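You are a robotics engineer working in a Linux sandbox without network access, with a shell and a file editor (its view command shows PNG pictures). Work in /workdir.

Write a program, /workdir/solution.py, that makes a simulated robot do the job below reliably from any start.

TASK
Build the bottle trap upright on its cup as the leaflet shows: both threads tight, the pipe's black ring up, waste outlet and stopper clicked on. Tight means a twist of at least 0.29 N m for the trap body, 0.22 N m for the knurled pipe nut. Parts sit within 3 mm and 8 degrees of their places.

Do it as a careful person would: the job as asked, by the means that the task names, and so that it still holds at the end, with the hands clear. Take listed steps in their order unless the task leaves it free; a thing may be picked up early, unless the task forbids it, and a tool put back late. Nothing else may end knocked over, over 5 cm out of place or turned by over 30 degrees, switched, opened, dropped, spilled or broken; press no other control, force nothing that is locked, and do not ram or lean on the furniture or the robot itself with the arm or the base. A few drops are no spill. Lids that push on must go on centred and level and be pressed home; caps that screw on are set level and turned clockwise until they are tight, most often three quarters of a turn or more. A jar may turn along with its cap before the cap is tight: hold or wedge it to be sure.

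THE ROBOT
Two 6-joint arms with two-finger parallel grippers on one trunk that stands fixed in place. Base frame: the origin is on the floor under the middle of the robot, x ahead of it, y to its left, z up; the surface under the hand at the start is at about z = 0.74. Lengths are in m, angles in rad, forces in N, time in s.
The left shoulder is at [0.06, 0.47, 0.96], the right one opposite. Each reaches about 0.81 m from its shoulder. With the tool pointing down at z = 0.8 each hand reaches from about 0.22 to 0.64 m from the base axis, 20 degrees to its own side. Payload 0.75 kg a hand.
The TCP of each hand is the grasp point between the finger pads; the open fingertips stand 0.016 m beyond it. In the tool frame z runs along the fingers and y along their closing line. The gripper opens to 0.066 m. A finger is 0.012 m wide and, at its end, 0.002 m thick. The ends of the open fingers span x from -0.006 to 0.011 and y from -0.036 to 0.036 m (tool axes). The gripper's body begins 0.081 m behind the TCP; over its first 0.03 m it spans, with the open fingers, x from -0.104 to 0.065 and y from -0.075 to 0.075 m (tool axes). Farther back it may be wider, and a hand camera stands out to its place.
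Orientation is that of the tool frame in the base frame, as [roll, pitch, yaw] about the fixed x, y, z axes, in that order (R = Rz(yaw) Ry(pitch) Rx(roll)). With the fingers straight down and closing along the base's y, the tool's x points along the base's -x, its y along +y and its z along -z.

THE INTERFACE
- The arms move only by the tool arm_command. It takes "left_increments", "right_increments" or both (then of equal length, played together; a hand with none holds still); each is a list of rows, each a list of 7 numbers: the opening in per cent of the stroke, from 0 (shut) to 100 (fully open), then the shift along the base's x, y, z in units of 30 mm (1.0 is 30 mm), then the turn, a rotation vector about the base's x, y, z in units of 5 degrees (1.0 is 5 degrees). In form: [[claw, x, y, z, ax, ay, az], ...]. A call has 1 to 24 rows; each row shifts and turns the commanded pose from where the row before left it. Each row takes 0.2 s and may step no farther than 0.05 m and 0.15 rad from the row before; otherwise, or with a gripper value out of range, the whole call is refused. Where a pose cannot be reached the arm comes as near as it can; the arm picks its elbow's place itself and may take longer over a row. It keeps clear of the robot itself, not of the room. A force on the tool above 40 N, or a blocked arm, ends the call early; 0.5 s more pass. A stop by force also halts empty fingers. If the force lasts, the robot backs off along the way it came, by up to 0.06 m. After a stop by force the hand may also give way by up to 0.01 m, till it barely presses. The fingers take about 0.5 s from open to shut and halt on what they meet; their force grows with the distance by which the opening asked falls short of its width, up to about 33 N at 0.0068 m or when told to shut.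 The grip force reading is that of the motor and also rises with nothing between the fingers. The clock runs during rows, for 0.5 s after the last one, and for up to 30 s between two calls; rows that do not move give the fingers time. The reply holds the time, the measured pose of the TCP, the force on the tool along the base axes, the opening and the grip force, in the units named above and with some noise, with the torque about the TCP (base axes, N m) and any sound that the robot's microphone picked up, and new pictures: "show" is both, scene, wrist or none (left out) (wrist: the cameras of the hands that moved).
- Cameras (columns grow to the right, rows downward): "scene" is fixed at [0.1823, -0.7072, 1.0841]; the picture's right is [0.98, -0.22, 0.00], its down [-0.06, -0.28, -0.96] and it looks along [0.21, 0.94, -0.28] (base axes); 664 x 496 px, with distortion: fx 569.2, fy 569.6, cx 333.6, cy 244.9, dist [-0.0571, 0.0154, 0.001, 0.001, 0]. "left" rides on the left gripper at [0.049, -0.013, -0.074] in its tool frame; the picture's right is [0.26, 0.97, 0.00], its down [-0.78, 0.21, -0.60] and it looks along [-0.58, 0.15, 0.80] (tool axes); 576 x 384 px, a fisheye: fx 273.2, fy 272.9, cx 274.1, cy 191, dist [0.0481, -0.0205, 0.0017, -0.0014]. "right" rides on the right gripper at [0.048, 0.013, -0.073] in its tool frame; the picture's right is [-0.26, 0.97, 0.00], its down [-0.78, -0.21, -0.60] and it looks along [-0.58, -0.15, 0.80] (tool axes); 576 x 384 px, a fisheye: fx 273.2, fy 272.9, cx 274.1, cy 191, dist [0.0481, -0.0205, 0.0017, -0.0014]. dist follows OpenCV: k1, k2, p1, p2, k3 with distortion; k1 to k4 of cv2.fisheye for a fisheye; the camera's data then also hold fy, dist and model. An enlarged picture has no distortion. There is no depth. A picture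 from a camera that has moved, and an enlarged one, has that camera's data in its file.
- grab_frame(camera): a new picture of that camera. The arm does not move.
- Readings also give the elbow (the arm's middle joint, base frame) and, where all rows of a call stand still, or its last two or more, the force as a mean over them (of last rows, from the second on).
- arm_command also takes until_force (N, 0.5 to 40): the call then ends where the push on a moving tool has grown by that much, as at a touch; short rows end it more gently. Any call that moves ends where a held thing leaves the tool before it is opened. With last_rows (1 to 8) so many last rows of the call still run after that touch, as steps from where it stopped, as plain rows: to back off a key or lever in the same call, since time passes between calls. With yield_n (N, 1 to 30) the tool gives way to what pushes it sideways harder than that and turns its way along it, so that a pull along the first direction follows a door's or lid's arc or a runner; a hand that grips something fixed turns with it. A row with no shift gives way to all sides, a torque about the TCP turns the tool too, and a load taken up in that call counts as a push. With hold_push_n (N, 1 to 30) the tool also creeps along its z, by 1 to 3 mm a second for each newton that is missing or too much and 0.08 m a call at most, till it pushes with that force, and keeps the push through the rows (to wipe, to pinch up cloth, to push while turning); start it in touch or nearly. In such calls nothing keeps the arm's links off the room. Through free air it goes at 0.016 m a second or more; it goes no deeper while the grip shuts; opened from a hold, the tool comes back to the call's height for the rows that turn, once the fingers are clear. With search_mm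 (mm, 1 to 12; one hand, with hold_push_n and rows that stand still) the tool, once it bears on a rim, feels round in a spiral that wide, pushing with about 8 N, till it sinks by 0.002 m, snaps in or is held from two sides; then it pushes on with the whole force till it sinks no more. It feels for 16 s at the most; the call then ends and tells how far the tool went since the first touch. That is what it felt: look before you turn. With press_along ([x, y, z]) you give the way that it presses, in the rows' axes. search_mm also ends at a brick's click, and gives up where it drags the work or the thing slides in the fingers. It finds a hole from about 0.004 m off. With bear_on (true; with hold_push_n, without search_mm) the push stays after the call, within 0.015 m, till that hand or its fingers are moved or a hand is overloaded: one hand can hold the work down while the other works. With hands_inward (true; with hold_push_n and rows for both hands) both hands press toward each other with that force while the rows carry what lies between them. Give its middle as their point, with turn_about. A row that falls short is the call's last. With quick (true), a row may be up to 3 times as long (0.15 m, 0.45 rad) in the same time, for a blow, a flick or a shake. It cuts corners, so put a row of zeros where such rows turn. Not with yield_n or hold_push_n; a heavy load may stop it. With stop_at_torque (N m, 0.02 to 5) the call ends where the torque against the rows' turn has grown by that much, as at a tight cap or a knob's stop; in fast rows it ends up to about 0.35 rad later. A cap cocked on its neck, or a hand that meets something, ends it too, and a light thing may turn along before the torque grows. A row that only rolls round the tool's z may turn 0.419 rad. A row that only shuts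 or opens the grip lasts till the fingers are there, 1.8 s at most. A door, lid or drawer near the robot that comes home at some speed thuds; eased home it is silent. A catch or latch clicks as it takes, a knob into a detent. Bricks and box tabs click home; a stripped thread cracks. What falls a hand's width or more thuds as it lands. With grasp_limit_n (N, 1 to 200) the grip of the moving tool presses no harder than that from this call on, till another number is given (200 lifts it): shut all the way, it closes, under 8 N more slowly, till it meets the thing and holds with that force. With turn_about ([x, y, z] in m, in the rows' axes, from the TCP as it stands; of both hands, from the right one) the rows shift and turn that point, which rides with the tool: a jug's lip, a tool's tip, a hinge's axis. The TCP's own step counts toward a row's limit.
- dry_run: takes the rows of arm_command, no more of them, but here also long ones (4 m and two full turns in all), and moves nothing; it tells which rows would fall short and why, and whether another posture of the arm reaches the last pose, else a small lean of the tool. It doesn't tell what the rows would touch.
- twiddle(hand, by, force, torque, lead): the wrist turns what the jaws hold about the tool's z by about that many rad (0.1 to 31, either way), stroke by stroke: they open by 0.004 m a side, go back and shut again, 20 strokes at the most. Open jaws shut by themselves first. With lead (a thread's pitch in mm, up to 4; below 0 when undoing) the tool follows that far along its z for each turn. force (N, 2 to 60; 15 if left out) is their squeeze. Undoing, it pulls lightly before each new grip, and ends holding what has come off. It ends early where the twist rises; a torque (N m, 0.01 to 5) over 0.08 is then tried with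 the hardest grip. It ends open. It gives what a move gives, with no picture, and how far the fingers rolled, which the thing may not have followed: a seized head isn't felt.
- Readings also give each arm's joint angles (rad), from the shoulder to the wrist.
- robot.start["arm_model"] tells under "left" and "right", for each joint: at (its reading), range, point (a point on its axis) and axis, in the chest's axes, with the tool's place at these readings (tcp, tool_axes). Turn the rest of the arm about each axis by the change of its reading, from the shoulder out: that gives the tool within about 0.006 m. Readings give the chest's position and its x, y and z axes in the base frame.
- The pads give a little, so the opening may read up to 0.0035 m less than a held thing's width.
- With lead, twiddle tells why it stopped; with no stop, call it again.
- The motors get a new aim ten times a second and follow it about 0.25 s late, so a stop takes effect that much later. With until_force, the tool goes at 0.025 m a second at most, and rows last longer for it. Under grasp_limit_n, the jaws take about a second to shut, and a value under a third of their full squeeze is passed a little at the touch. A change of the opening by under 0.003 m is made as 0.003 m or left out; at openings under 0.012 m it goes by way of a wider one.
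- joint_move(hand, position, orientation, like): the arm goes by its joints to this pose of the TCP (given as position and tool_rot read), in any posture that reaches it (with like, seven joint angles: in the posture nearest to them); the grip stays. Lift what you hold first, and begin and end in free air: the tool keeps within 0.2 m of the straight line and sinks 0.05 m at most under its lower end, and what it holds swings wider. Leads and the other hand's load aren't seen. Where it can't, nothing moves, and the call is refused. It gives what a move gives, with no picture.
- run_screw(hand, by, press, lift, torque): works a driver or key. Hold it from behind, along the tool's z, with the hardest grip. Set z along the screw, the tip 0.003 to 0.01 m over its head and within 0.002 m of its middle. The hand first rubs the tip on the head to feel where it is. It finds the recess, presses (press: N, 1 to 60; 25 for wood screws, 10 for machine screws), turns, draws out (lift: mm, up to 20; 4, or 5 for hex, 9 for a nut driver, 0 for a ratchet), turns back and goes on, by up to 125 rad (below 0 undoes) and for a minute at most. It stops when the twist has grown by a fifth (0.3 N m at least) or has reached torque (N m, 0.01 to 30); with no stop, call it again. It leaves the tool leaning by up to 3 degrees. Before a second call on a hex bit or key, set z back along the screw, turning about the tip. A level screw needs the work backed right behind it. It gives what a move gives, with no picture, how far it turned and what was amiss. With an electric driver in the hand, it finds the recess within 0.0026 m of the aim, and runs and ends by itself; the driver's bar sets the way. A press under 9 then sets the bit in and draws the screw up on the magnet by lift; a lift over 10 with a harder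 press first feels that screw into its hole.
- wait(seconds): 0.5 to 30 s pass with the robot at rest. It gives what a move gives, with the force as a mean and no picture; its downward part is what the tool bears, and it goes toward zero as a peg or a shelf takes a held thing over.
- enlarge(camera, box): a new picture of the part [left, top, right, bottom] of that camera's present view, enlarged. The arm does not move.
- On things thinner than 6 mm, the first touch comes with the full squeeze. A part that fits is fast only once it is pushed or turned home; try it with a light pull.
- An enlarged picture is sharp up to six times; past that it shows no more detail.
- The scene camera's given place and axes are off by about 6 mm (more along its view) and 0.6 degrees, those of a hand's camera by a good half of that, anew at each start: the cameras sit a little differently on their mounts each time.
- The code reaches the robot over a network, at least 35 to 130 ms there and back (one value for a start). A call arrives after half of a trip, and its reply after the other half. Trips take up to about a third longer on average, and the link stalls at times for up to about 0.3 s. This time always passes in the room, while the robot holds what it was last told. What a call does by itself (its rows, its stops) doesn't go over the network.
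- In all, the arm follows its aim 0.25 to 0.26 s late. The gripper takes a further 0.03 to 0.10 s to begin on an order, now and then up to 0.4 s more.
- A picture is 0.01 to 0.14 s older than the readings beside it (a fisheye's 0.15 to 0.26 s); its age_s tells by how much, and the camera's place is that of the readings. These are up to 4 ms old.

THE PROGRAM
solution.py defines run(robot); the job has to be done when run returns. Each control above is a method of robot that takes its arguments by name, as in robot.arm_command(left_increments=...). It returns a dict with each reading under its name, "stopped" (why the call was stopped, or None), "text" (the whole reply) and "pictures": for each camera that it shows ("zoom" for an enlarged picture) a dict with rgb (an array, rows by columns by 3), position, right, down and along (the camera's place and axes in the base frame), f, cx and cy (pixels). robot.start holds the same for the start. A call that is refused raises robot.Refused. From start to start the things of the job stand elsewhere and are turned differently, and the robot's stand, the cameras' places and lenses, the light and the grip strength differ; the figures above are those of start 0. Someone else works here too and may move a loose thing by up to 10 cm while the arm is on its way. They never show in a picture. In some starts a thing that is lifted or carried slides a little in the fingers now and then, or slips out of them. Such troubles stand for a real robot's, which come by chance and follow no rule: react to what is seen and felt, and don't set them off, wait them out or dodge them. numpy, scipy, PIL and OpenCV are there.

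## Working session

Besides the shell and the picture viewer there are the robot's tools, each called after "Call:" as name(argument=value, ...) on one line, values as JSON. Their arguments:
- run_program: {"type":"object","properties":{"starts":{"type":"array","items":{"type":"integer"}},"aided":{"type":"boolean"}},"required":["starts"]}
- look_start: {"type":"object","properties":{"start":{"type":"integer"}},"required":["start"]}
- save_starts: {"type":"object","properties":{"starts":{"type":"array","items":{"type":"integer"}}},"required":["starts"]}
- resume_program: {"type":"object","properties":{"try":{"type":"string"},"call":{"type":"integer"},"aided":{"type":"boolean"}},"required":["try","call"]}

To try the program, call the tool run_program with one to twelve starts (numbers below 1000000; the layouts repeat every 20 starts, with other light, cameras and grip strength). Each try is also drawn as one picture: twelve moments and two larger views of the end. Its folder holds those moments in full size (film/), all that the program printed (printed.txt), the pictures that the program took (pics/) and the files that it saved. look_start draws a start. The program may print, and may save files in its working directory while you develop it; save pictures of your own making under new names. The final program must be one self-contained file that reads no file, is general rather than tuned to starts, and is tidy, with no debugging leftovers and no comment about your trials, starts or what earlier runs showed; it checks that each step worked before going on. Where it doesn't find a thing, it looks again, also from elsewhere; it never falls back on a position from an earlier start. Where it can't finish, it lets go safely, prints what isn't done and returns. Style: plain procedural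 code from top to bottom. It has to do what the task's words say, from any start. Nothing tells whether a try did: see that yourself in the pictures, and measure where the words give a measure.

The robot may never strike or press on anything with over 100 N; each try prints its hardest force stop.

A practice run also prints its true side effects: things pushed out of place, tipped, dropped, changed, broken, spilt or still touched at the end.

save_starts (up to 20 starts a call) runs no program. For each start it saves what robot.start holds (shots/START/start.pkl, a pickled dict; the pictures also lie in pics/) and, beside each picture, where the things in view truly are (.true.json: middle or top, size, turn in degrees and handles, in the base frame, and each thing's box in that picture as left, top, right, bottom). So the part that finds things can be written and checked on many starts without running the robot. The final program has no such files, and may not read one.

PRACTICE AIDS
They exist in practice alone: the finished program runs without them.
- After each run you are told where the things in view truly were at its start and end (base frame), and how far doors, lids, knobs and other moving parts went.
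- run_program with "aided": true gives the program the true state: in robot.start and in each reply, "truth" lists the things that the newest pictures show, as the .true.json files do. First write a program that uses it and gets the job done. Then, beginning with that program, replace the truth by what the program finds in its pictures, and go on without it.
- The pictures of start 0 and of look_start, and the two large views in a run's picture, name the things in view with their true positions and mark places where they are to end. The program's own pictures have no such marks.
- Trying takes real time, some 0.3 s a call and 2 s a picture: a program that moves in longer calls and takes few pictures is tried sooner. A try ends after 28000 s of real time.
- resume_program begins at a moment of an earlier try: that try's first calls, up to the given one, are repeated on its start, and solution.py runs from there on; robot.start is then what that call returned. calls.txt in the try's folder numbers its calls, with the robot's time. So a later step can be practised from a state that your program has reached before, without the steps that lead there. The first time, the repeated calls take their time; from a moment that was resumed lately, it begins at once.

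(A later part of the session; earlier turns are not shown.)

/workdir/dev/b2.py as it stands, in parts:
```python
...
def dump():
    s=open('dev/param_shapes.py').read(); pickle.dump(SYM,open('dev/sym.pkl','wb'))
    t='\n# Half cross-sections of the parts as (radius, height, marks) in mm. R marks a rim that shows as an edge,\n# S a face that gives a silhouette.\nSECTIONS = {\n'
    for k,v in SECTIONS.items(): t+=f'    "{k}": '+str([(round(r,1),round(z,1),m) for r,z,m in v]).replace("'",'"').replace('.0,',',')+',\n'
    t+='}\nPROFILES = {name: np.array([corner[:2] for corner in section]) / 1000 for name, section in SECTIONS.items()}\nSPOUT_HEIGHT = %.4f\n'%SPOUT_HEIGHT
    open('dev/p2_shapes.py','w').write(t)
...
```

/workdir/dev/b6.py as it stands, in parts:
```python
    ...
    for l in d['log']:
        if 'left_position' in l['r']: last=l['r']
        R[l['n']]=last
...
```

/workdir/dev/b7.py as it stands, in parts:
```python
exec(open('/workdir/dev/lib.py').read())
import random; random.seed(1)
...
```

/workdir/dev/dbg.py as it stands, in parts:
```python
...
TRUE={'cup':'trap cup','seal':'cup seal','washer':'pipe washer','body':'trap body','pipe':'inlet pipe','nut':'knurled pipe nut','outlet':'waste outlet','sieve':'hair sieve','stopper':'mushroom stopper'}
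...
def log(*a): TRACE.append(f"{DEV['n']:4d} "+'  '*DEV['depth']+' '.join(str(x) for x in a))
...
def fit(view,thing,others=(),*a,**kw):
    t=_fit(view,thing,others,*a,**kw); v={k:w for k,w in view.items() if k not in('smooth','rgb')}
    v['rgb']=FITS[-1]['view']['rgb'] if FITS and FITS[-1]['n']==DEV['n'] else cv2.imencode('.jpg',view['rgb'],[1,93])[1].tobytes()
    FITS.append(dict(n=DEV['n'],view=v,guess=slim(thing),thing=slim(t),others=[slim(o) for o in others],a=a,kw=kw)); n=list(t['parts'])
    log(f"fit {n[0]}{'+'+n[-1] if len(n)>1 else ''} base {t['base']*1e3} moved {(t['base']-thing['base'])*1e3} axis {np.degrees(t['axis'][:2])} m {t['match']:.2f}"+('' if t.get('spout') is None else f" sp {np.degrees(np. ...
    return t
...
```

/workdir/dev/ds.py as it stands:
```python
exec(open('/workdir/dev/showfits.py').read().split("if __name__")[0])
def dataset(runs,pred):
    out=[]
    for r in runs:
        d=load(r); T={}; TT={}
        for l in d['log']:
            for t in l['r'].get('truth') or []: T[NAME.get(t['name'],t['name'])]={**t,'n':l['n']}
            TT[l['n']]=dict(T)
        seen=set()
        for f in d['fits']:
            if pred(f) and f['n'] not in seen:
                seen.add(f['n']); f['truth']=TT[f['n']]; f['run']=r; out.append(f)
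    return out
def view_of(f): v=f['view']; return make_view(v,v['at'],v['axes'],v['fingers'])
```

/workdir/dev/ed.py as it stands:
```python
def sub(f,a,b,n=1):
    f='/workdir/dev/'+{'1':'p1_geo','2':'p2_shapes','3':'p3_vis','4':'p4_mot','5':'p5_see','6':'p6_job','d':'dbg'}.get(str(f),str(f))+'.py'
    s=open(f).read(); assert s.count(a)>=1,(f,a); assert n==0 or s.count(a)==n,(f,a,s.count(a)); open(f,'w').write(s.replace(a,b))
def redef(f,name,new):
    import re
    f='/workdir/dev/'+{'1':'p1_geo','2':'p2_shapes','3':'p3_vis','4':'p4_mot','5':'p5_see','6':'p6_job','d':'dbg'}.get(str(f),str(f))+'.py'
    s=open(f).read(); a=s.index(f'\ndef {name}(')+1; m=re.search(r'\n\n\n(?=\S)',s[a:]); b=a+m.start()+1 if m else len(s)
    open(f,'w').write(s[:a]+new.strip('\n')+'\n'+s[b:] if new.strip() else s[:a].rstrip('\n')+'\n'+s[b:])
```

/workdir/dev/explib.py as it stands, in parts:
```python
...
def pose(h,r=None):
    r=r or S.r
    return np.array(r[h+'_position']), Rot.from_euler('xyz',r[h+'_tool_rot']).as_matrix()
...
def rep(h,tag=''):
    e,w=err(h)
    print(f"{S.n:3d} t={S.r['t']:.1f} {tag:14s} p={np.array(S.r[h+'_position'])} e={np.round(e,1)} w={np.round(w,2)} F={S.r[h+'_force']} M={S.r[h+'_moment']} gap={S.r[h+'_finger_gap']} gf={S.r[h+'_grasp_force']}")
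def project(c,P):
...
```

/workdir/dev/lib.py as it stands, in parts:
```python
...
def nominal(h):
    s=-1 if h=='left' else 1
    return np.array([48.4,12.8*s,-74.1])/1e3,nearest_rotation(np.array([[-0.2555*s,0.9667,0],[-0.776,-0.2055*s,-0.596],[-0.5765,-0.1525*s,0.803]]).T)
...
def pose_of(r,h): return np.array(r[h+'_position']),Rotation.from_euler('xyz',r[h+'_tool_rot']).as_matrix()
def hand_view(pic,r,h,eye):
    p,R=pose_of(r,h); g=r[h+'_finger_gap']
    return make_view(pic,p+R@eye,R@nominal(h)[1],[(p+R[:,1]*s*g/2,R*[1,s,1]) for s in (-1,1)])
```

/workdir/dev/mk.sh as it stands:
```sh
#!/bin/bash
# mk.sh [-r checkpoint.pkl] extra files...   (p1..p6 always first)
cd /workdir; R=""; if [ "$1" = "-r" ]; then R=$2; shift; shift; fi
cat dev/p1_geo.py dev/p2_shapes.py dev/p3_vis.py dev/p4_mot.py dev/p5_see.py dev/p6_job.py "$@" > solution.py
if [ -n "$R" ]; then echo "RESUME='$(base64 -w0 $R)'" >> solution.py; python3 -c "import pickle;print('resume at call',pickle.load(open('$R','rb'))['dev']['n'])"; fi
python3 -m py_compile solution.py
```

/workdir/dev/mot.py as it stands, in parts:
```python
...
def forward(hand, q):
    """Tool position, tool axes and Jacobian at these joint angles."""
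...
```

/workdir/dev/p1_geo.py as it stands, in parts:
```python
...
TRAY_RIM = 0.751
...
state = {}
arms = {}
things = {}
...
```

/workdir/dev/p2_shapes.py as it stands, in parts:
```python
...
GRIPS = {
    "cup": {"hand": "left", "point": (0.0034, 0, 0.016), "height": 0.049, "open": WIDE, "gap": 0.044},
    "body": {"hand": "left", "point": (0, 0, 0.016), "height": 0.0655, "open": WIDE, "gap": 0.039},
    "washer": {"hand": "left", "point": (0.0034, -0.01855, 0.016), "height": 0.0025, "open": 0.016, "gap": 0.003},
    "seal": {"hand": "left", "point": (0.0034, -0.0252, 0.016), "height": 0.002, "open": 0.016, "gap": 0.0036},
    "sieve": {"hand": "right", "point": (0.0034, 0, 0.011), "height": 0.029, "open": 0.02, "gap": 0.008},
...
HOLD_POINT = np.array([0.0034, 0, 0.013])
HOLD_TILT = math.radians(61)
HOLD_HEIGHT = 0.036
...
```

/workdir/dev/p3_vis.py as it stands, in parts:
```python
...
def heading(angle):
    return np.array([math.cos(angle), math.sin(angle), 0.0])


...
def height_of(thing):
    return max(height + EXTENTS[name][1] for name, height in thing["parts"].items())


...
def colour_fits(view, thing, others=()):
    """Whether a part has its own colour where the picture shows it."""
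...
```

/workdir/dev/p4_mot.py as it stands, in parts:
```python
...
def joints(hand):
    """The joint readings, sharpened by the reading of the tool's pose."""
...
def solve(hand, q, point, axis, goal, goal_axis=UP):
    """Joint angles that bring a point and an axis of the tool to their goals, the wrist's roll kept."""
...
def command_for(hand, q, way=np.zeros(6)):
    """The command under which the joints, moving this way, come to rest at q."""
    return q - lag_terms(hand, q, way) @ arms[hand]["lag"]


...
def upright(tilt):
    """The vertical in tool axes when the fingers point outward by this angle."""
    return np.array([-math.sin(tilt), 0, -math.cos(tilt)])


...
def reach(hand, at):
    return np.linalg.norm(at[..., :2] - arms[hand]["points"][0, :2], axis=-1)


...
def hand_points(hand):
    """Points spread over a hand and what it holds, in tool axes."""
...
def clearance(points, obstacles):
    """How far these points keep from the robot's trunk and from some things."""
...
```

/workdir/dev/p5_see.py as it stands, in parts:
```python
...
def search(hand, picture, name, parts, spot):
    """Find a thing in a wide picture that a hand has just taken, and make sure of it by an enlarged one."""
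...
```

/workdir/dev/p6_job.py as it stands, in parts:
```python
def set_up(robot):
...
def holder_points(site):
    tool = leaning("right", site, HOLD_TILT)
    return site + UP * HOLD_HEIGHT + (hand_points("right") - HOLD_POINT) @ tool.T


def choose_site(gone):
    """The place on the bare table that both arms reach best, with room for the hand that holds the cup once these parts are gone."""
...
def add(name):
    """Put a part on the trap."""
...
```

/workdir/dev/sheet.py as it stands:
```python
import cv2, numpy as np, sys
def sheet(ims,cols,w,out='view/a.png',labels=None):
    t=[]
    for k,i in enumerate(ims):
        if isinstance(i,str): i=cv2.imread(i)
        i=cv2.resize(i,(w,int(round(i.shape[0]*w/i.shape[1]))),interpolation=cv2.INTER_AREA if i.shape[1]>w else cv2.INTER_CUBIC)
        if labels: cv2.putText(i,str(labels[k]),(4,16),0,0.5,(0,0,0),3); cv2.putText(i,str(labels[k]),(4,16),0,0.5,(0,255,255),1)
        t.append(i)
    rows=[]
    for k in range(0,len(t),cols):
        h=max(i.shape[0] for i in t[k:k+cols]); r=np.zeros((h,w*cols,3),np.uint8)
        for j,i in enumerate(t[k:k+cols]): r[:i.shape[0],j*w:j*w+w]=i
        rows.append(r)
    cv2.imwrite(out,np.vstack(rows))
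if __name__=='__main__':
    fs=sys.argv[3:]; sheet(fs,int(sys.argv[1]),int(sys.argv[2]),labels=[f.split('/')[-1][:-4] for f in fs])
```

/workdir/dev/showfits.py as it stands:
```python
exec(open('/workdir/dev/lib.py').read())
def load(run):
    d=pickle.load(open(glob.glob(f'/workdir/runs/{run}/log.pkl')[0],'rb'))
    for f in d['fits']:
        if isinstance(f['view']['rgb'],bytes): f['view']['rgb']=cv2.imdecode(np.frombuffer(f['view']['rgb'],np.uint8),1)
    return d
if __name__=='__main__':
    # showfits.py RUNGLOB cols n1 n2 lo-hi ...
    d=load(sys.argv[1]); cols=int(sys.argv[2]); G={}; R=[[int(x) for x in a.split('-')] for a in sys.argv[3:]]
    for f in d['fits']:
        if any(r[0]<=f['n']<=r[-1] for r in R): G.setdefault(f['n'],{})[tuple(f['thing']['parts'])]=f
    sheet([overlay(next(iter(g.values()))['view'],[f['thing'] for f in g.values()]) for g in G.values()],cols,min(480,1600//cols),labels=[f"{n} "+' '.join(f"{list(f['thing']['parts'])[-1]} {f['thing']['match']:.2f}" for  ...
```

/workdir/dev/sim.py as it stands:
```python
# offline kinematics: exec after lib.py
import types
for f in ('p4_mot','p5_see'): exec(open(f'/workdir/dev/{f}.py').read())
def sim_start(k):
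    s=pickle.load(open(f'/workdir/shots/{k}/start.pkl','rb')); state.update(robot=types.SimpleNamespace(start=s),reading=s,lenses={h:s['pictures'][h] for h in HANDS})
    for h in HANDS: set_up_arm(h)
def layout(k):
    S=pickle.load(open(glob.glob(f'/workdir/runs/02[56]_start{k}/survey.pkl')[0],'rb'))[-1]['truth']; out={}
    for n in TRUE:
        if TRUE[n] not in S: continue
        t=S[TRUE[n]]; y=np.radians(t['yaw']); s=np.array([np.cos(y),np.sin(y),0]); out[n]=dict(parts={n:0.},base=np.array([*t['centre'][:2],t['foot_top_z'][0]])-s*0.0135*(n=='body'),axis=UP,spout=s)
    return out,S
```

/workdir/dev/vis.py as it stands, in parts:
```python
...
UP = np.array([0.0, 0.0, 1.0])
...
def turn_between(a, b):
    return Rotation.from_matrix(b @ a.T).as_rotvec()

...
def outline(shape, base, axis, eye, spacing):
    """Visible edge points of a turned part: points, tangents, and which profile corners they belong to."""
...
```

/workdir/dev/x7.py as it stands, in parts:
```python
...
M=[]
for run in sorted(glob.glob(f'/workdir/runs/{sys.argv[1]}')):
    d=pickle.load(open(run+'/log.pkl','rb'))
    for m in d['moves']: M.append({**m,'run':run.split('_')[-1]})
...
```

View /workdir/view/a.png

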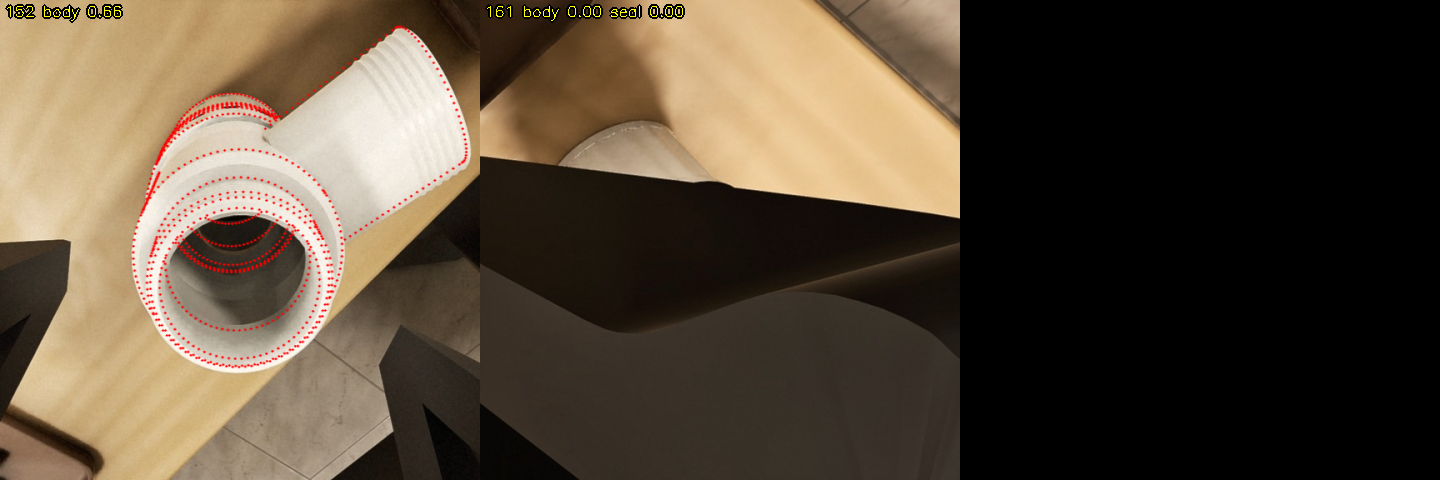

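```bash
cd /workdir && cat > dev/x8.py <<'E'
exec(open('/workdir/dev/lib.py').read())
# slides of held parts: consecutive own-camera fits of a held part in the camera's frame
for run in sorted(glob.glob(f'/workdir/runs/{sys.argv[1]}'),key=lambda s:(s.split('/')[-1][:3],int(s.split('start')[-1]))):
    if not os.path.exists(run+'/log.pkl'): continue
    d=pickle.load(open(run+'/log.pkl','rb')); R={}; last=None; out=[]; prev={}
    for l in d['log']:
        if 'left_position' in l['r']: last=l['r']
        R[l['n']]=(last,l['kw'].get('camera'))
    done=set()
    for f in d['fits']:
        r,h=R[f['n']]
        if f['n'] in done or h is None: continue
        done.add(f['n']); n=next(iter(f['thing']['parts']))
        if r is None or r[h+'_grasp_force']<15 or r[h+'_finger_gap']>0.06: prev.pop(h,None); continue
        if f['thing']['match']<0.5: out.append(f"{f['n']}:{n}?"); continue
        p,T=pose_of(r,h); v=f['view']; t=f['thing']; E=nominal(h)[1]
        b=E@v['axes'].T@(t['base']+t['axis']*height_of(t)/2-v['at']); a=E@v['axes'].T@t['axis']
        if h in prev and prev[h][0]==n:
            db=(b-prev[h][1])*1e3; da=np.degrees(np.linalg.norm(a-prev[h][2]))
            if np.linalg.norm(db)>1.6 or da>2.5: out.append(f"{f['n']}:{n}{db.round().astype(int).tolist()}/{da:.0f}".replace(' ',''))
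        prev[h]=(n,b,a)
    print(run.split('/')[-1],' '.join(out))
E
python3 dev/x8.py '0[23][890]*'; awk '$1>=104 && $1<=118' runs/030_start6/trace.txt | cut -c1-260 | sed -e 's/  */ /g' | head -30
```

```text
020_start0 
028_start0 
028_start1 
028_start5 
028_start13 126:body[-5,0,0]/1
029_start0 
029_start1 270:pipe[-3,0,-4]/0 274:pipe[3,0,3]/0 277:pipe[-1,0,-1]/0 280:pipe[1,0,1]/0 283:pipe[-3,0,-3]/0 286:pipe[3,0,3]/0 296:pipe[-2,0,-2]/0 299:pipe[2,0,2]/0 329:pipe[-1,0,-2]/0 332:pipe[1,0,2]/0 341:pipe[-1,0,-2]/0
029_start5 
029_start13 78:seal[0,0,0]/3
030_start0 234:pipe[0,0,2]/1 242:pipe[-1,0,-1]/0
030_start1 119:body[0,1,2]/2 283:pipe[-3,0,-3]/0 473:outlet[1,0,1]/3
030_start2 249:pipe[-2,0,-1]/1
030_start3 295:pipe[2,0,2]/0
030_start4 70:seal[0,0,0]/4 281:pipe[-3,0,-3]/0 284:pipe[3,0,3]/0 326:pipe[-2,0,-1]/1 329:pipe[2,0,1]/1 336:pipe[-2,0,-2]/0 339:pipe[2,0,2]/0 342:pipe[-3,0,-3]/0 345:pipe[3,0,3]/0 356:pipe[-2,0,-2]/1 377:washer[0,0,1]/4
030_start6 261:pipe[-2,0,-2]/0 264:pipe[1,0,2]/0 267:pipe[-2,0,-2]/0 270:pipe[2,0,2]/0 273:pipe[-2,0,-2]/0
030_start7 72:seal[0,0,0]/3 266:pipe[-1,0,-1]/0 270:pipe[1,0,1]/0 273:pipe[-2,0,-2]/0 276:pipe[2,0,2]/0
030_start8 
030_start9 253:pipe[-2,0,-2]/1 256:pipe[2,0,2]/0 281:washer[0,0,0]/3
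030_start10 58:cup[0,0,3]/0 238:pipe[-1,0,-1]/0
030_start11 56:seal[0,0,0]/3
030_start13 74:seal[0,0,0]/3 235:pipe[0,0,2]/0 242:pipe[2,0,2]/0 245:pipe[-3,0,0]/1 251:pipe[-2,0,-4]/1 530:stopper[0,1,-2]/1 533:stopper[0,-1,2]/1
 104 left -> [442.8 330.2 827.5] rows 8 err [ 0.9 -0.8 -1.1] q [ 18. 23. 105. 5. 49. 0.] F [0.8, -0.5, 1.6]
 105 left -> [441.6 332.6 827.4] rows 2 err [-0.4 1.5 -1.2] q [ 18. 23. 105. 5. 50. 0.] F [3.6, -1.0, -0.9]
 106 left -> [443. 330.5 827.6] rows 2 err [ 1.1 -0.5 -0.9] q [ 18. 23. 105. 5. 49. 0.] F [2.3, 0.0, -1.7]
 107 left -> [442.6 330.8 827.6] rows 2 err [ 0.7 -0.2 -0.9] q [ 18. 23. 105. 5. 49. 0.] F [2.5, -0.7, -2.5]
 107 < approach True
 108 grip 0.0 left tcp=[442.8 331. 827.7] lag=[-1. 17. 5. -2. 1. 1.] F=[1.8, -0.6, 0.1] M=[-0.03, 0.19, 0.0] gap=0.0398 grip=28.0
 109 fit body base [442.5 331.1 746. ] moved [ 0.5 0. -1.1] axis [ 0.1 -0.1] m 0.73 [body [454.2 327.5 745. ] yaw -91.0 tilt 0 @109]
 110 left -> [441.3 331.1 851.9] rows 4 err [-1.2 0. -1.9] q [ 18. 20. 104. 5. 54. 1.] F [0.8, -0.2, -3.7]
 111 fit body base [440.6 331.2 770.3] moved [ 0.2 -0.1 0.1] axis [ 0.3 -0.1] m 0.74 [body [452.2 327.5 769. ] yaw -91.0 tilt 0 @111]
 111 > set_on(body) t=134.4 real=313
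 112 STOP stopped in row 6 (left hand): the held thing left the tool; the commanded pose is now the measured one
 112 TEXT ['stopped in row 6 (left hand): the held thing left the tool; the commanded pose is now the measured one']
 112 EXC RuntimeError('the left arm was stopped: stopped in row 6 (left hand): the held thing left the tool; the commanded pose is now the measured one') 
 112 EXC RuntimeError('the left arm was stopped: stopped in row 6 (left hand): the held thing left the tool; the commanded pose is now the measured one') 
 112 > recover(left) t=137.2 real=316
 113 grip 0.066 left tcp=[436.5 319.7 902.2] lag=[-1. 17. 3. -1. 2. -1.] F=[0.0, 0.4, -2.1] M=[0.03, 0.01, -0.02] gap=0.0659 grip=0.0
 114 left -> [439.2 318.8 960.6] rows 5 err [ 2.8 -0.8 8.4] q [20. 11. 95. 5. 70. 1.] F [1.1, 0.3, -2.4]
 114 > find_again(left, body, {}, [436.2 319.7 820.7]) t=140.7 real=320
 116 left -> [ 290.8 378.1 1017. ] rows 10 err [-1.3 0.9 -3. ] q [ 20. -32. 129. 5. 64. -0.] F [2.8, -1.3, 1.7]
 117 > search(left, {}, body, {}, [436.2 319.7]) t=144.3 real=323
 118 fit body base [434.9 333. 748.5] moved [-0.3 0.3 3.5] axis [ 0.1 -0. ] m 0.77 sp -90/-92.0 [body [449.5 328.5 745. ] yaw -92.0 tilt 0 @118]
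 118 < search True
 118 > recover(right) t=144.3 real=328
```

```bash
cd /workdir && python3 - <<'E'
exec(open('dev/ed.py').read())
import re
s=open('dev/p2_shapes.py').read()
new={
"cup": '[(0, 0, ""), (25.3, 0, ""), (26, 0.8, "RS"), (26, 41.2, ""), (26.9, 41.2, "RS"), (26.9, 44.5, "R"), (22.5, 44.5, "RS"), (22.5, 58.9, "R"), (21.5, 60, "R"), (19.4, 60, "R"), (19.4, 40.9, "R"), (21.9, 40.9, ""), (21.9, 4.9, "R"), (0, 4.9, "")]',
"seal": '[(23.7, 0, "R"), (26.5, 0, ""), (27.1, 0.4, "RS"), (27.1, 4.8, "R"), (26.6, 5.1, ""), (23.7, 5.1, "R")]',
"washer": '[(17.2, 0, "R"), (19.6, 0, ""), (20.1, 0.3, "RS"), (20.1, 5.6, "R"), (19.5, 6.1, ""), (17.2, 6.1, "R")]',
"body": '[(23.5, 0, ""), (26.8, 0, ""), (27.3, 0.4, "RS"), (27.3, 16.3, "R"), (25.5, 16.3, "S"), (25.5, 60.2, "R"), (23, 62.8, ""), (20.4, 62.8, "RS"), (20.4, 75.3, "R"), (19.6, 76.2, "R"), (17.7, 76.2, "R"), (17.7, 61.8, "R"), (21, 61.8, ""), (21, 17, ""), (23.5, 17, "")]',
"spout": '[(13.3, 20, ""), (17.1, 20, "S"), (16.9, 56, "R"), (13.3, 56, "R")]',
"pipe": '[(12.8, 0, ""), (14.8, 0, ""), (16, 0.9, "RS"), (16, 89.2, "RS"), (16, 94.8, "RS"), (16, 98.8, "R"), (14.8, 100, "R"), (12.8, 100, "R")]',
"nut": '[(21.6, 0, "R"), (25, 0, "RS"), (25, 18.6, "R"), (23.6, 20.1, "R"), (16.6, 20.1, "R"), (16.6, 16.7, "R"), (21.6, 16.7, "")]',
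"outlet": '[(16.5, 0, ""), (20.2, 0, ""), (20.5, 0.2, "RS"), (20.5, 37.3, ""), (29, 37.3, "RS"), (29, 38.7, "R"), (27.8, 40, "R"), (18.4, 40, "R"), (17.1, 36.9, "R"), (17.1, 17.1, ""), (11.8, 17.1, "R"), (11.8, 14.2, "R"), (16.5, 14.2, "")]',
"sieve": '[(0, 0, ""), (15.3, 0, ""), (16.2, 1.2, "RS"), (16.2, 10.8, "R"), (12.3, 10.8, "R"), (12.3, 2, ""), (4.5, 2, "S"), (4.5, 32.8, "R"), (3.5, 33.9, "R"), (0, 33.9, "")]',
"stopper": '[(0, 8, ""), (5, 8, ""), (5, 0, ""), (11.4, 0, ""), (11.9, 1.1, "RS"), (11.9, 8, ""), (26.7, 8, ""), (26.9, 8.7, "RS"), (26.9, 14.8, "RS"), (22.4, 16.6, "S"), (16.1, 17.8, "S"), (9, 18.7, "S"), (0, 19, "")]'}
for k,v in new.items():
    s,n=re.subn(r'    "%s": \[\(.*\],\n'%k,'    "%s": %s,\n'%(k,v),s,1); assert n==1
open('dev/p2_shapes.py','w').write(s)
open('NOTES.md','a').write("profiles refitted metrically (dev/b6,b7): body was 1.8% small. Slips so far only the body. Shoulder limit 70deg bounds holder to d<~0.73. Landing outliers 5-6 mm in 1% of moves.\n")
E
cat > dev/x9.py <<'E'
exec(open('/workdir/dev/ds.py').read())
runs=[r.split('/')[-1] for r in sorted(glob.glob('/workdir/runs/030*')+glob.glob('/workdir/runs/02[89]*'))]
D=[]
for r in runs:
    D+=[f for f in dataset([r],lambda f:f['a'][:2]==(0.02,0.024) and len(f['thing']['parts'])==1)]
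pickle.dump(D,open('/tmp/search.pkl','wb'))
rows={}
for f in D:
    n=next(iter(f['thing']['parts'])); v=view_of(f); t=fit(v,f['guess'],f['others'],0.02,0.024)
    T=f['truth']; near=min((k for k in TRUE if k in T),key=lambda k:np.linalg.norm(np.array(T[k]['centre'][:2])-t['base'][:2])); d=np.linalg.norm(np.array(T[near]['centre'][:2])-t['base'][:2])
    full=len(outline({**v,'fingers':(),'f':v['f']/4},t,0.002)[0]); vis=len(outline(v,t,0.002,f['others'])[0])/max(full,1)
    rows.setdefault((n,near==n and d<0.07),[]).append(f"{t['match']:.2f}{'' if colour_fits(v,t,f['others']) else 'c'}{'' if vis>0.8 else '(v%.1f)'%vis}")
for k in sorted(rows): print(k,' '.join(sorted(rows[k])))
E
time python3 dev/x9.py
```

```text
('body', False) 0.22 0.23 0.23 0.23 0.23 0.23 0.23 0.23 0.23 0.23 0.24 0.24 0.24 0.24 0.24 0.24 0.24 0.25 0.26 0.26 0.28 0.28 0.29 0.29 0.30 0.30 0.30 0.32 0.34 0.34 0.35 0.35 0.36 0.36 0.36 0.36 0.37 0.37 0.37 0.37 0.37 0.38 0.38 0.38 0.38 0.38 0.39 0.40 0.40 0.40 0.40 0.41 0.41 0.42 0.44 0.45 0.45 0.47
('body', np.True_) 0.31(v0.7) 0.45 0.46 0.51 0.52 0.62 0.68 0.68 0.68 0.68 0.68 0.69 0.69 0.69 0.73 0.73 0.74 0.74 0.74 0.75 0.76 0.76 0.76 0.76 0.77 0.77 0.77 0.77 0.77 0.79 0.80
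('cup', False) 0.20 0.21 0.21 0.21 0.23 0.23 0.23 0.23 0.24 0.24 0.25 0.25 0.25 0.26 0.26 0.28 0.30 0.30 0.31 0.33 0.33 0.35 0.36 0.36 0.37 0.38 0.38 0.40 0.40 0.40 0.40 0.41 0.41 0.41 0.42 0.44 0.46 0.46 0.48 0.48 0.50 0.50 0.50 0.51 0.52 0.52 0.52 0.53 0.54 0.54 0.55 0.55 0.55 0.56 0.59
('cup', np.True_) 0.80 0.81 0.81 0.81 0.82 0.82 0.83 0.83 0.83 0.83 0.84 0.84 0.85 0.85 0.85 0.85 0.85 0.85 0.85 0.86
('nut', False) 0.00(v0.0) 0.00(v0.0) 0.00(v0.0) 0.27 0.31 0.33 0.35 0.35 0.38 0.39 0.44 0.45 0.47 0.47 0.47 0.48 0.52 0.60
('nut', np.True_) 0.72 0.72 0.73 0.76 0.76 0.80 0.80 0.80 0.81 0.81 0.81 0.81 0.82 0.82 0.82 0.83 0.83 0.83 0.85 0.85 0.86 0.86 0.87
('outlet', False) 0.17 0.19 0.19 0.20 0.22 0.22 0.26 0.27 0.27 0.28 0.39 0.40(v0.6)
('outlet', np.True_) 0.82 0.84 0.84 0.84 0.84 0.85 0.86 0.86 0.86 0.87 0.87 0.87 0.87 0.87 0.87 0.88 0.88 0.88 0.89 0.89
('pipe', False) 0.26c 0.27 0.29c 0.29c 0.29c 0.30 0.30 0.30c 0.30c 0.30c 0.30c 0.31c 0.31c 0.31c 0.32 0.32 0.32c 0.32c 0.32c(v0.8) 0.33c 0.34c 0.36c 0.37c 0.38c 0.39 0.39c(v0.7) 0.40c 0.41 0.41c(v0.7) 0.44(v0.7) 0.46c 0.46c 0.48 0.50c
('pipe', np.True_) 0.75 0.75 0.76 0.77 0.77 0.78 0.79 0.82 0.82 0.82 0.82 0.82 0.83 0.83 0.83 0.84 0.85 0.87 0.88
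('seal', False) 0.00c 0.00c 0.00c 0.00c(v0.0) 0.00c(v0.0) 0.00c(v0.0) 0.00c(v0.0) 0.00c(v0.1) 0.26c 0.27c 0.28 0.29c 0.29c(v0.6) 0.30c 0.30c 0.31c 0.31c 0.34c(v0.8) 0.35 0.35c 0.36 0.36c 0.37(v0.8) 0.37c 0.40 0.40c 0.41c 0.41c(v0.2) 0.42c 0.44c 0.46 0.49c 0.60c 0.61c 0.64c 0.90c 0.92c(v0.1) 0.93c 0.95c 0.99c 0.99c(v0.1)
('seal', np.True_) 0.81 0.81 0.81 0.82 0.82 0.82 0.82 0.82 0.83 0.83 0.83 0.83 0.84 0.86 0.86 0.86 0.86 0.89 0.89
('sieve', False) 0.32c 0.34c 0.35c 0.35c
('sieve', np.True_) 0.81 0.82 0.82 0.82 0.82 0.82 0.84 0.85 0.86 0.86 0.86 0.87 0.87 0.87 0.87 0.87 0.87 0.87 0.89
('stopper', False) 0.42(v0.7) 0.45(v0.7)
('stopper', np.True_) 0.79 0.80 0.80 0.81 0.82 0.85 0.86 0.86 0.86 0.87 0.87 0.87 0.87 0.87 0.90 0.90 0.92 0.93 0.93
('washer', False) 0.43c 0.46c
('washer', np.True_) 0.85 0.85 0.85 0.85 0.85 0.86 0.86 0.86 0.86 0.86 0.86 0.86 0.87 0.87 0.87 0.87 0.87 0.88 0.88 0.89<stdin>:16: DeprecationWarning: 'count' is passed as positional argument

real	4m16.041s
user	4m1.835s
sys	0m21.403s
```

```bash
cd /workdir && cat > dev/x10.py <<'E'
exec(open('/workdir/dev/lib.py').read()); exec(open('/workdir/dev/sim.py').read()); exec(open('/workdir/dev/p6_job.py').read())
for k in range(20):
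    sim_start(k); L,S=layout(k); things.clear(); things.update(L)
    state['trays']=[(np.r_[S[n]['centre'][:2],TRAY_RIM],np.array([heading(np.radians(S[n]['yaw'])+np.pi/2),heading(np.radians(S[n]['yaw']))])) for n in('brown trap tray','brown waste tray')]
    s=f"{k:2d} cup {L['cup']['base'][:2]*1e3}"
    for gone in ((),('pipe','nut'),tuple(GRIPS)):
        site=choose_site(gone); things['cup']={**L['cup'],'base':site}
        q=solve('right',np.r_[1.1,0.9,1.2,0,-0.1,0],HOLD_POINT,upright(HOLD_TILT),site+UP*HOLD_HEIGHT)
        c={n:clearance(holder_points(site),[t]) for n,t in things.items() if n not in('cup',)+gone}; n=min(c,key=c.get) if c else None
        s+=f" | {(site[:2]*1e3).round()} dr {reach('right',site)*1e3:.0f} dl {reach('left',site)*1e3:.0f} q2 {np.degrees(q[1]):.0f}"+(f" {n} {c[n]*1e3:.0f}" if c else '')
    print(s)
E
python3 dev/x10.py
```

```text
 0 cup [449. 110.] | [320.  76.] dr 605 dl 472 q2 45 seal 25 | [320.  76.] dr 605 dl 472 q2 45 seal 25 | [320.  76.] dr 605 dl 472 q2 45
 1 cup [390. 247.] | [364. 192.] dr 728 dl 412 q2 62 nut 12 | [320. 156.] dr 678 dl 408 q2 54 sieve 14 | [320. 156.] dr 678 dl 408 q2 54
 2 cup [438. 161.] | [320.  76.] dr 605 dl 472 q2 45 nut 20 | [320.  76.] dr 605 dl 472 q2 45 seal 25 | [320.  76.] dr 605 dl 472 q2 45
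 3 cup [379. 116.] | [356.  88.] dr 632 dl 483 q2 48 nut 12 | [320.  76.] dr 605 dl 472 q2 45 seal 25 | [320.  76.] dr 605 dl 472 q2 45
 4 cup [471. 198.] | [320. 132.] dr 656 dl 427 q2 51 nut 13 | [320.  80.] dr 608 dl 469 q2 45 seal 25 | [320.  80.] dr 608 dl 469 q2 45
 5 cup [413.  19.] | [320.  76.] dr 605 dl 472 q2 45 seal 25 | [320.  76.] dr 605 dl 472 q2 45 seal 25 | [320.  76.] dr 605 dl 472 q2 45
 6 cup [371. 116.] | [320.  76.] dr 605 dl 472 q2 45 seal 25 | [320.  76.] dr 605 dl 472 q2 45 seal 25 | [320.  76.] dr 605 dl 472 q2 45
 7 cup [458. 254.] | [320. 152.] dr 674 dl 411 q2 53 nut 12 | [320. 120.] dr 645 dl 436 q2 49 seal 27 | [320. 120.] dr 645 dl 436 q2 49
 8 cup [449. 159.] | [320.  76.] dr 605 dl 472 q2 45 nut 18 | [320.  76.] dr 605 dl 472 q2 45 seal 25 | [320.  76.] dr 605 dl 472 q2 45
 9 cup [455. 123.] | [320.  76.] dr 605 dl 472 q2 45 nut 24 | [320.  76.] dr 605 dl 472 q2 45 seal 25 | [320.  76.] dr 605 dl 472 q2 45
10 cup [416. 237.] | [320. 136.] dr 659 dl 423 q2 51 nut 18 | [320. 136.] dr 659 dl 423 q2 51 seal 28 | [320. 136.] dr 659 dl 423 q2 51
11 cup [405. 213.] | [405. 213.] dr 765 dl 430 q2 72 nut 19 | [340. 168.] dr 697 dl 412 q2 57 sieve 19 | [340. 168.] dr 697 dl 412 q2 57
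12 cup [430. 139.] | [320.  76.] dr 605 dl 472 q2 45 nut 15 | [320.  76.] dr 605 dl 472 q2 45 seal 25 | [320.  76.] dr 605 dl 472 q2 45
13 cup [506. 132.] | [332.  76.] dr 610 dl 479 q2 45 nut 34 | [332.  76.] dr 610 dl 479 q2 45 seal 36 | [332.  76.] dr 610 dl 479 q2 45
14 cup [417. 163.] | [364. 120.] dr 664 dl 463 q2 52 nut 12 | [320. 100.] dr 627 dl 452 q2 47 sieve 15 | [320.  84.] dr 612 dl 465 q2 45
15 cup [377. 116.] | [320. 116.] dr 641 dl 440 q2 49 nut 14 | [320.  76.] dr 605 dl 472 q2 45 seal 25 | [320.  76.] dr 605 dl 472 q2 45
16 cup [416.  66.] | [320.  76.] dr 605 dl 472 q2 45 seal 25 | [320.  76.] dr 605 dl 472 q2 45 seal 25 | [320.  76.] dr 605 dl 472 q2 45
17 cup [443. 186.] | [320. 140.] dr 663 dl 420 q2 52 nut 13 | [320. 100.] dr 626 dl 452 q2 47 seal 26 | [320. 100.] dr 626 dl 452 q2 47
18 cup [423. 117.] | [372.  88.] dr 639 dl 493 q2 49 nut 13 | [320.  76.] dr 605 dl 472 q2 45 sieve 20 | [320.  76.] dr 605 dl 472 q2 45
19 cup [421. 113.] | [320.  76.] dr 605 dl 472 q2 45 seal 25 | [320.  76.] dr 605 dl 472 q2 45 seal 25 | [320.  76.] dr 605 dl 472 q2 45
```

```bash
cd /workdir && cat > dev/x11.py <<'E'
exec(open('/workdir/dev/ds.py').read())
runs=[r.split('/')[-1] for r in sorted(glob.glob('/workdir/runs/030*'))]
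rows={}
for r in runs:
    for f in load(r)['fits']:
        p=list(f['thing']['parts'])
        if p[0]=='cup' and len(p)>1 and f['a'][:3] in ((0.007,0.004,0.02),(0.01,0.01,0.015),(0.015,0.015,0.015),(0.008,0.004,0.012)):
            d=np.linalg.norm(f['view']['at'][:2]-f['thing']['base'][:2])
            rows.setdefault((f['a'][0],p[-1],'near' if d<0.11 else 'far'),[]).append(f['thing']['match'])
for k in sorted(rows): print(k,len(rows[k]),np.sort(rows[k])[:7],np.median(rows[k]).round(2))
E
python3 dev/x11.py; grep -h "TEXT" runs/030*/trace.txt | cut -c1-400 | sed -e 's/^ *[0-9]* *//' | sed -e 's/[0-9.]\+/N/g' | sort | uniq -c | sort -rn | head
```

```text
(0.007, 'body', 'near') 70 [0.46 0.49 0.5  0.53 0.55 0.61 0.61] 0.65
(0.007, 'nut', 'near') 56 [0.52 0.58 0.59 0.6  0.6  0.6  0.6 ] 0.64
(0.007, 'outlet', 'near') 9 [0.69 0.69 0.69 0.7  0.71 0.72 0.73] 0.71
(0.007, 'stopper', 'near') 9 [0.59 0.59 0.61 0.64 0.66 0.66 0.7 ] 0.66
(0.008, 'body', 'near') 29 [0.51 0.55 0.57 0.57 0.58 0.58 0.58] 0.6
(0.008, 'nut', 'near') 18 [0.57 0.6  0.6  0.6  0.63 0.63 0.65] 0.67
(0.01, 'body', 'far') 43 [0.58 0.58 0.59 0.6  0.6  0.61 0.62] 0.65
(0.01, 'nut', 'far') 27 [0.59 0.64 0.64 0.65 0.66 0.66 0.66] 0.68
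(0.01, 'outlet', 'far') 9 [0.69 0.74 0.75 0.75 0.75 0.75 0.76] 0.75
(0.01, 'pipe', 'far') 10 [0.68 0.69 0.69 0.69 0.69 0.69 0.71] 0.69
(0.01, 'seal', 'far') 11 [0.68 0.7  0.71 0.72 0.74 0.74 0.76] 0.74
(0.01, 'sieve', 'far') 9 [0.7  0.74 0.75 0.76 0.76 0.76 0.77] 0.76
(0.01, 'stopper', 'far') 9 [0.67 0.69 0.7  0.71 0.72 0.72 0.73] 0.72
(0.01, 'washer', 'far') 10 [0.62 0.63 0.63 0.64 0.65 0.66 0.67] 0.66
(0.015, 'body', 'far') 33 [0.6  0.61 0.61 0.61 0.62 0.62 0.63] 0.66
(0.015, 'nut', 'far') 18 [0.65 0.65 0.65 0.66 0.66 0.66 0.67] 0.67
(0.015, 'outlet', 'far') 18 [0.68 0.69 0.69 0.69 0.71 0.71 0.71] 0.73
(0.015, 'pipe', 'far') 11 [0.65 0.65 0.66 0.67 0.67 0.68 0.68] 0.68
(0.015, 'seal', 'far') 12 [0.72 0.72 0.73 0.73 0.74 0.74 0.75] 0.74
(0.015, 'sieve', 'far') 9 [0.68 0.68 0.69 0.7  0.71 0.72 0.72] 0.71
(0.015, 'stopper', 'far') 9 [0.68 0.7  0.71 0.73 0.73 0.73 0.73] 0.73
(0.015, 'washer', 'far') 16 [0.6  0.64 0.64 0.64 0.64 0.67 0.67] 0.68
     18 TEXT ['heard: snap']
      6 TEXT ['right hand out of reach, approached as far as the arm can: row N (row N: joint N at its end (N is at the shoulder); short by N m and N rad)']
      6 TEXT ["right hand out of reach, approached as far as the arm can: row N (row N: the arm would meet the robot's body; short by N m and N rad)"]
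      1 TEXT ['stopped in row N (left hand): the held thing left the tool; the commanded pose is now the measured one']
```

```bash
cd /workdir && cat > dev/e23.py <<'E'
def dry(hand,q):
    before,after=forward(hand,arms[hand]["command"]),forward(hand,command_for(hand,q))
    row=[100.0,*((after[0]-before[0])/0.03).tolist(),*(np.degrees(turn_between(before[1],after[1]))/5).tolist()]
    return state["robot"].dry_run(**{hand+"_increments":[row]})
def main(robot):
    set_up(robot); first=True; pt=np.array([0.0034,0,0.010])
    for xy in ((0.279,-0.134),(0.26,-0.134),(0.26,-0.05),(0.26,0.05),(0.28,-0.25)):
        s=str(xy)
        for t in (50,45,40,35,30,20,10,0):
            goal=np.r_[xy,0.757]; q=solve('right',joints('right'),pt,upright(np.radians(t)),goal); r=dry('right',q)
            if first or (t==45 and xy[0]==0.279): print({k:v for k,v in r.items()}); first=False
            at,tool,_=pose('right',q); s+=f" | {t}: {'X' if 'short' in r['text'] else 'ok'} {clearance(at+hand_points('right')@tool.T,[])*1e3:.0f}"
        print(s)
E
dev/mk.sh dev/dbg.py dev/e23.py
```

```text
(no output)
```

Call:
run_program(starts=[6], aided=true)

```text
start 6: the program ran to its end; ended at 7 s after 44 calls; force stops 0; side effects: none; picture: runs/031_start6/film.png
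truly, at the start (base frame, m): trap cup middle [0.371, 0.116, 0.77], turned -103.0 degrees; cup seal middle [0.292, 0.266, 0.755], turned -91.0 degrees; inlet pipe middle [0.448, -0.119, 0.795], turned -85.0 degrees; pipe washer middle [0.344, 0.345, 0.756], turned -91.0 degrees; hair sieve middle [0.363, -0.126, 0.762], turned -85.0 degrees; trap body middle [0.453, 0.314, 0.783], turned -91.0 degrees; knurled pipe nut middle [0.279, -0.134, 0.755], turned -85.0 degrees; waste outlet middle [0.41, -0.208, 0.765], turned -85.0 degrees; mushroom stopper middle [0.316, -0.216, 0.755], turned -85.0 degrees; brown waste tray middle [0.362, -0.167, 0.745], turned -85.0 degrees; brown trap tray middle [0.378, 0.305, 0.746], turned -91.0 degrees; bottle trap leaflet middle [0.676, 0.147, 0.873], turned -84.0 degrees
truly, at the end (base frame, m): trap cup middle [0.371, 0.116, 0.77], turned -103.0 degrees; cup seal middle [0.292, 0.266, 0.755], turned -91.0 degrees; inlet pipe middle [0.448, -0.119, 0.795], turned -85.0 degrees; pipe washer middle [0.344, 0.345, 0.756], turned -91.0 degrees; hair sieve middle [0.363, -0.126, 0.762], turned -85.0 degrees; trap body middle [0.453, 0.314, 0.783], turned -91.0 degrees; knurled pipe nut middle [0.279, -0.134, 0.755], turned -85.0 degrees; waste outlet middle [0.41, -0.208, 0.765], turned -85.0 degrees; mushroom stopper middle [0.316, -0.216, 0.755], turned -85.0 degrees; brown waste tray middle [0.362, -0.167, 0.745], turned -85.0 degrees; brown trap tray middle [0.378, 0.305, 0.746], turned -91.0 degrees; bottle trap leaflet middle [0.676, 0.147, 0.873], turned -84.0 degrees
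e': [0.676, 0.147, 0.873], 'size': [0.42, 0.193, 0.265], 'yaw': -84.0, 'tilt': 0, 'foot_top_z': [0.74, 1.005]}], 'pictures': {}}
{'stopped': None, 'text': 'every row is in reach', 'every row is in reach': '', 'truth': [{'name': 'trap cup', 'centre': [0.371, 0.116, 0.77], 'size': [0.053, 0.053, 0.06], 'yaw': -103.0, 'tilt': 0, 'foot_top_z': [0.74, 0.8]}, {'name': 'cup seal', 'centre': [0.292, 0.266, 0.755], 'size': [0.053, 0.053, 0.005], 'yaw': -91.0, 'tilt': 0, 'foot_top_z': [0.753, 0.758]}, {'name': 'inlet pipe', 'centre': [0.448, -0.119, 0.795], 'size': [0.031, 0.031, 0.1], 'yaw': -85.0, 'tilt': 0, 'foot_top_z': [0.745, 0.845]}, {'name': 'pipe washer', 'centre': [0.344, 0.345, 0.756], 'size': [0.039, 0.039, 0.006], 'yaw': -91.0, 'tilt': 0, 'foot_top_z': [0.753, 0.759]}, {'name': 'hair sieve', 'centre': [0.363, -0.126, 0.762], 'size': [0.031, 0.031, 0.034], 'yaw': -85.0, 'tilt': 0, 'foot_top_z': [0.745, 0.779]}, {'name': 'trap body', 'centre': [0.453, 0.314, 0.783], 'size': [0.083, 0.054, 0.076], 'yaw': -91.0, 'tilt': 0, 'foot_top_z': [0.745, 0.821]}, {'name': 'knurled pipe nut', 'centre': [0.279, -0.134, 0.755], 'size': [0.049, 0.049, 0.02], 'yaw': -85.0, 'tilt': 0, 'foot_top_z': [0.745, 0.765]}, {'name': 'waste outlet', 'centre': [0.41, -0.208, 0.765], 'size': [0.056, 0.056, 0.04], 'yaw': -85.0, 'tilt': 0, 'foot_top_z': [0.745, 0.785]}, {'name': 'mushroom stopper', 'centre': [0.316, -0.216, 0.755], 'size': [0.054, 0.054, 0.019], 'yaw': -85.0, 'tilt': 0, 'foot_top_z': [0.745, 0.764]}, {'name': 'brown waste tray', 'centre': [0.362, -0.167, 0.745], 'size': [0.19, 0.28, 0.011], 'yaw': -85.0, 'tilt': 0, 'foot_top_z': [0.74, 0.751]}, {'name': 'brown trap tray', 'centre': [0.378, 0.305, 0.746], 'size': [0.19, 0.28, 0.013], 'yaw': -91.0, 'tilt': 0, 'foot_top_z': [0.74, 0.753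]}, {'name': 'bottle trap leaflet', 'centre': [0.676, 0.147, 0.873], 'size': [0.42, 0.193, 0.265], 'yaw': -84.0, 'tilt': 0, 'foot_top_z': [0.74, 1.005]}], 'pictures': {}}
(0.279, -0.134) | 50: ok 73 | 45: ok 68 | 40: ok 36 | 35: ok 13 | 30: X 4 | 20: ok 9 | 10: ok 22 | 0: ok 34
(0.26, -0.134) | 50: ok 62 | 45: ok 55 | 40: ok 26 | 35: ok 3 | 30: X 0 | 20: ok 0 | 10: ok 5 | 0: ok 15
(0.26, -0.05) | 50: ok 36 | 45: ok 16 | 40: ok 0 | 35: X 0 | 30: X 0 | 20: ok 0 | 10: ok 6 | 0: ok 15
(0.26, 0.05) | 50: ok 6 | 45: X 0 | 40: X 0 | 35: X 0 | 30: ok 0 | 20: ok 0 | 10: ok 7 | 0: ok 15
(0.28, -0.25) | 50: ok 61 | 45: ok 72 | 40: ok 35 | 35: ok 38 | 30: ok 27 | 20: ok 11 | 10: ok 22 | 0: ok 37
real 9
```

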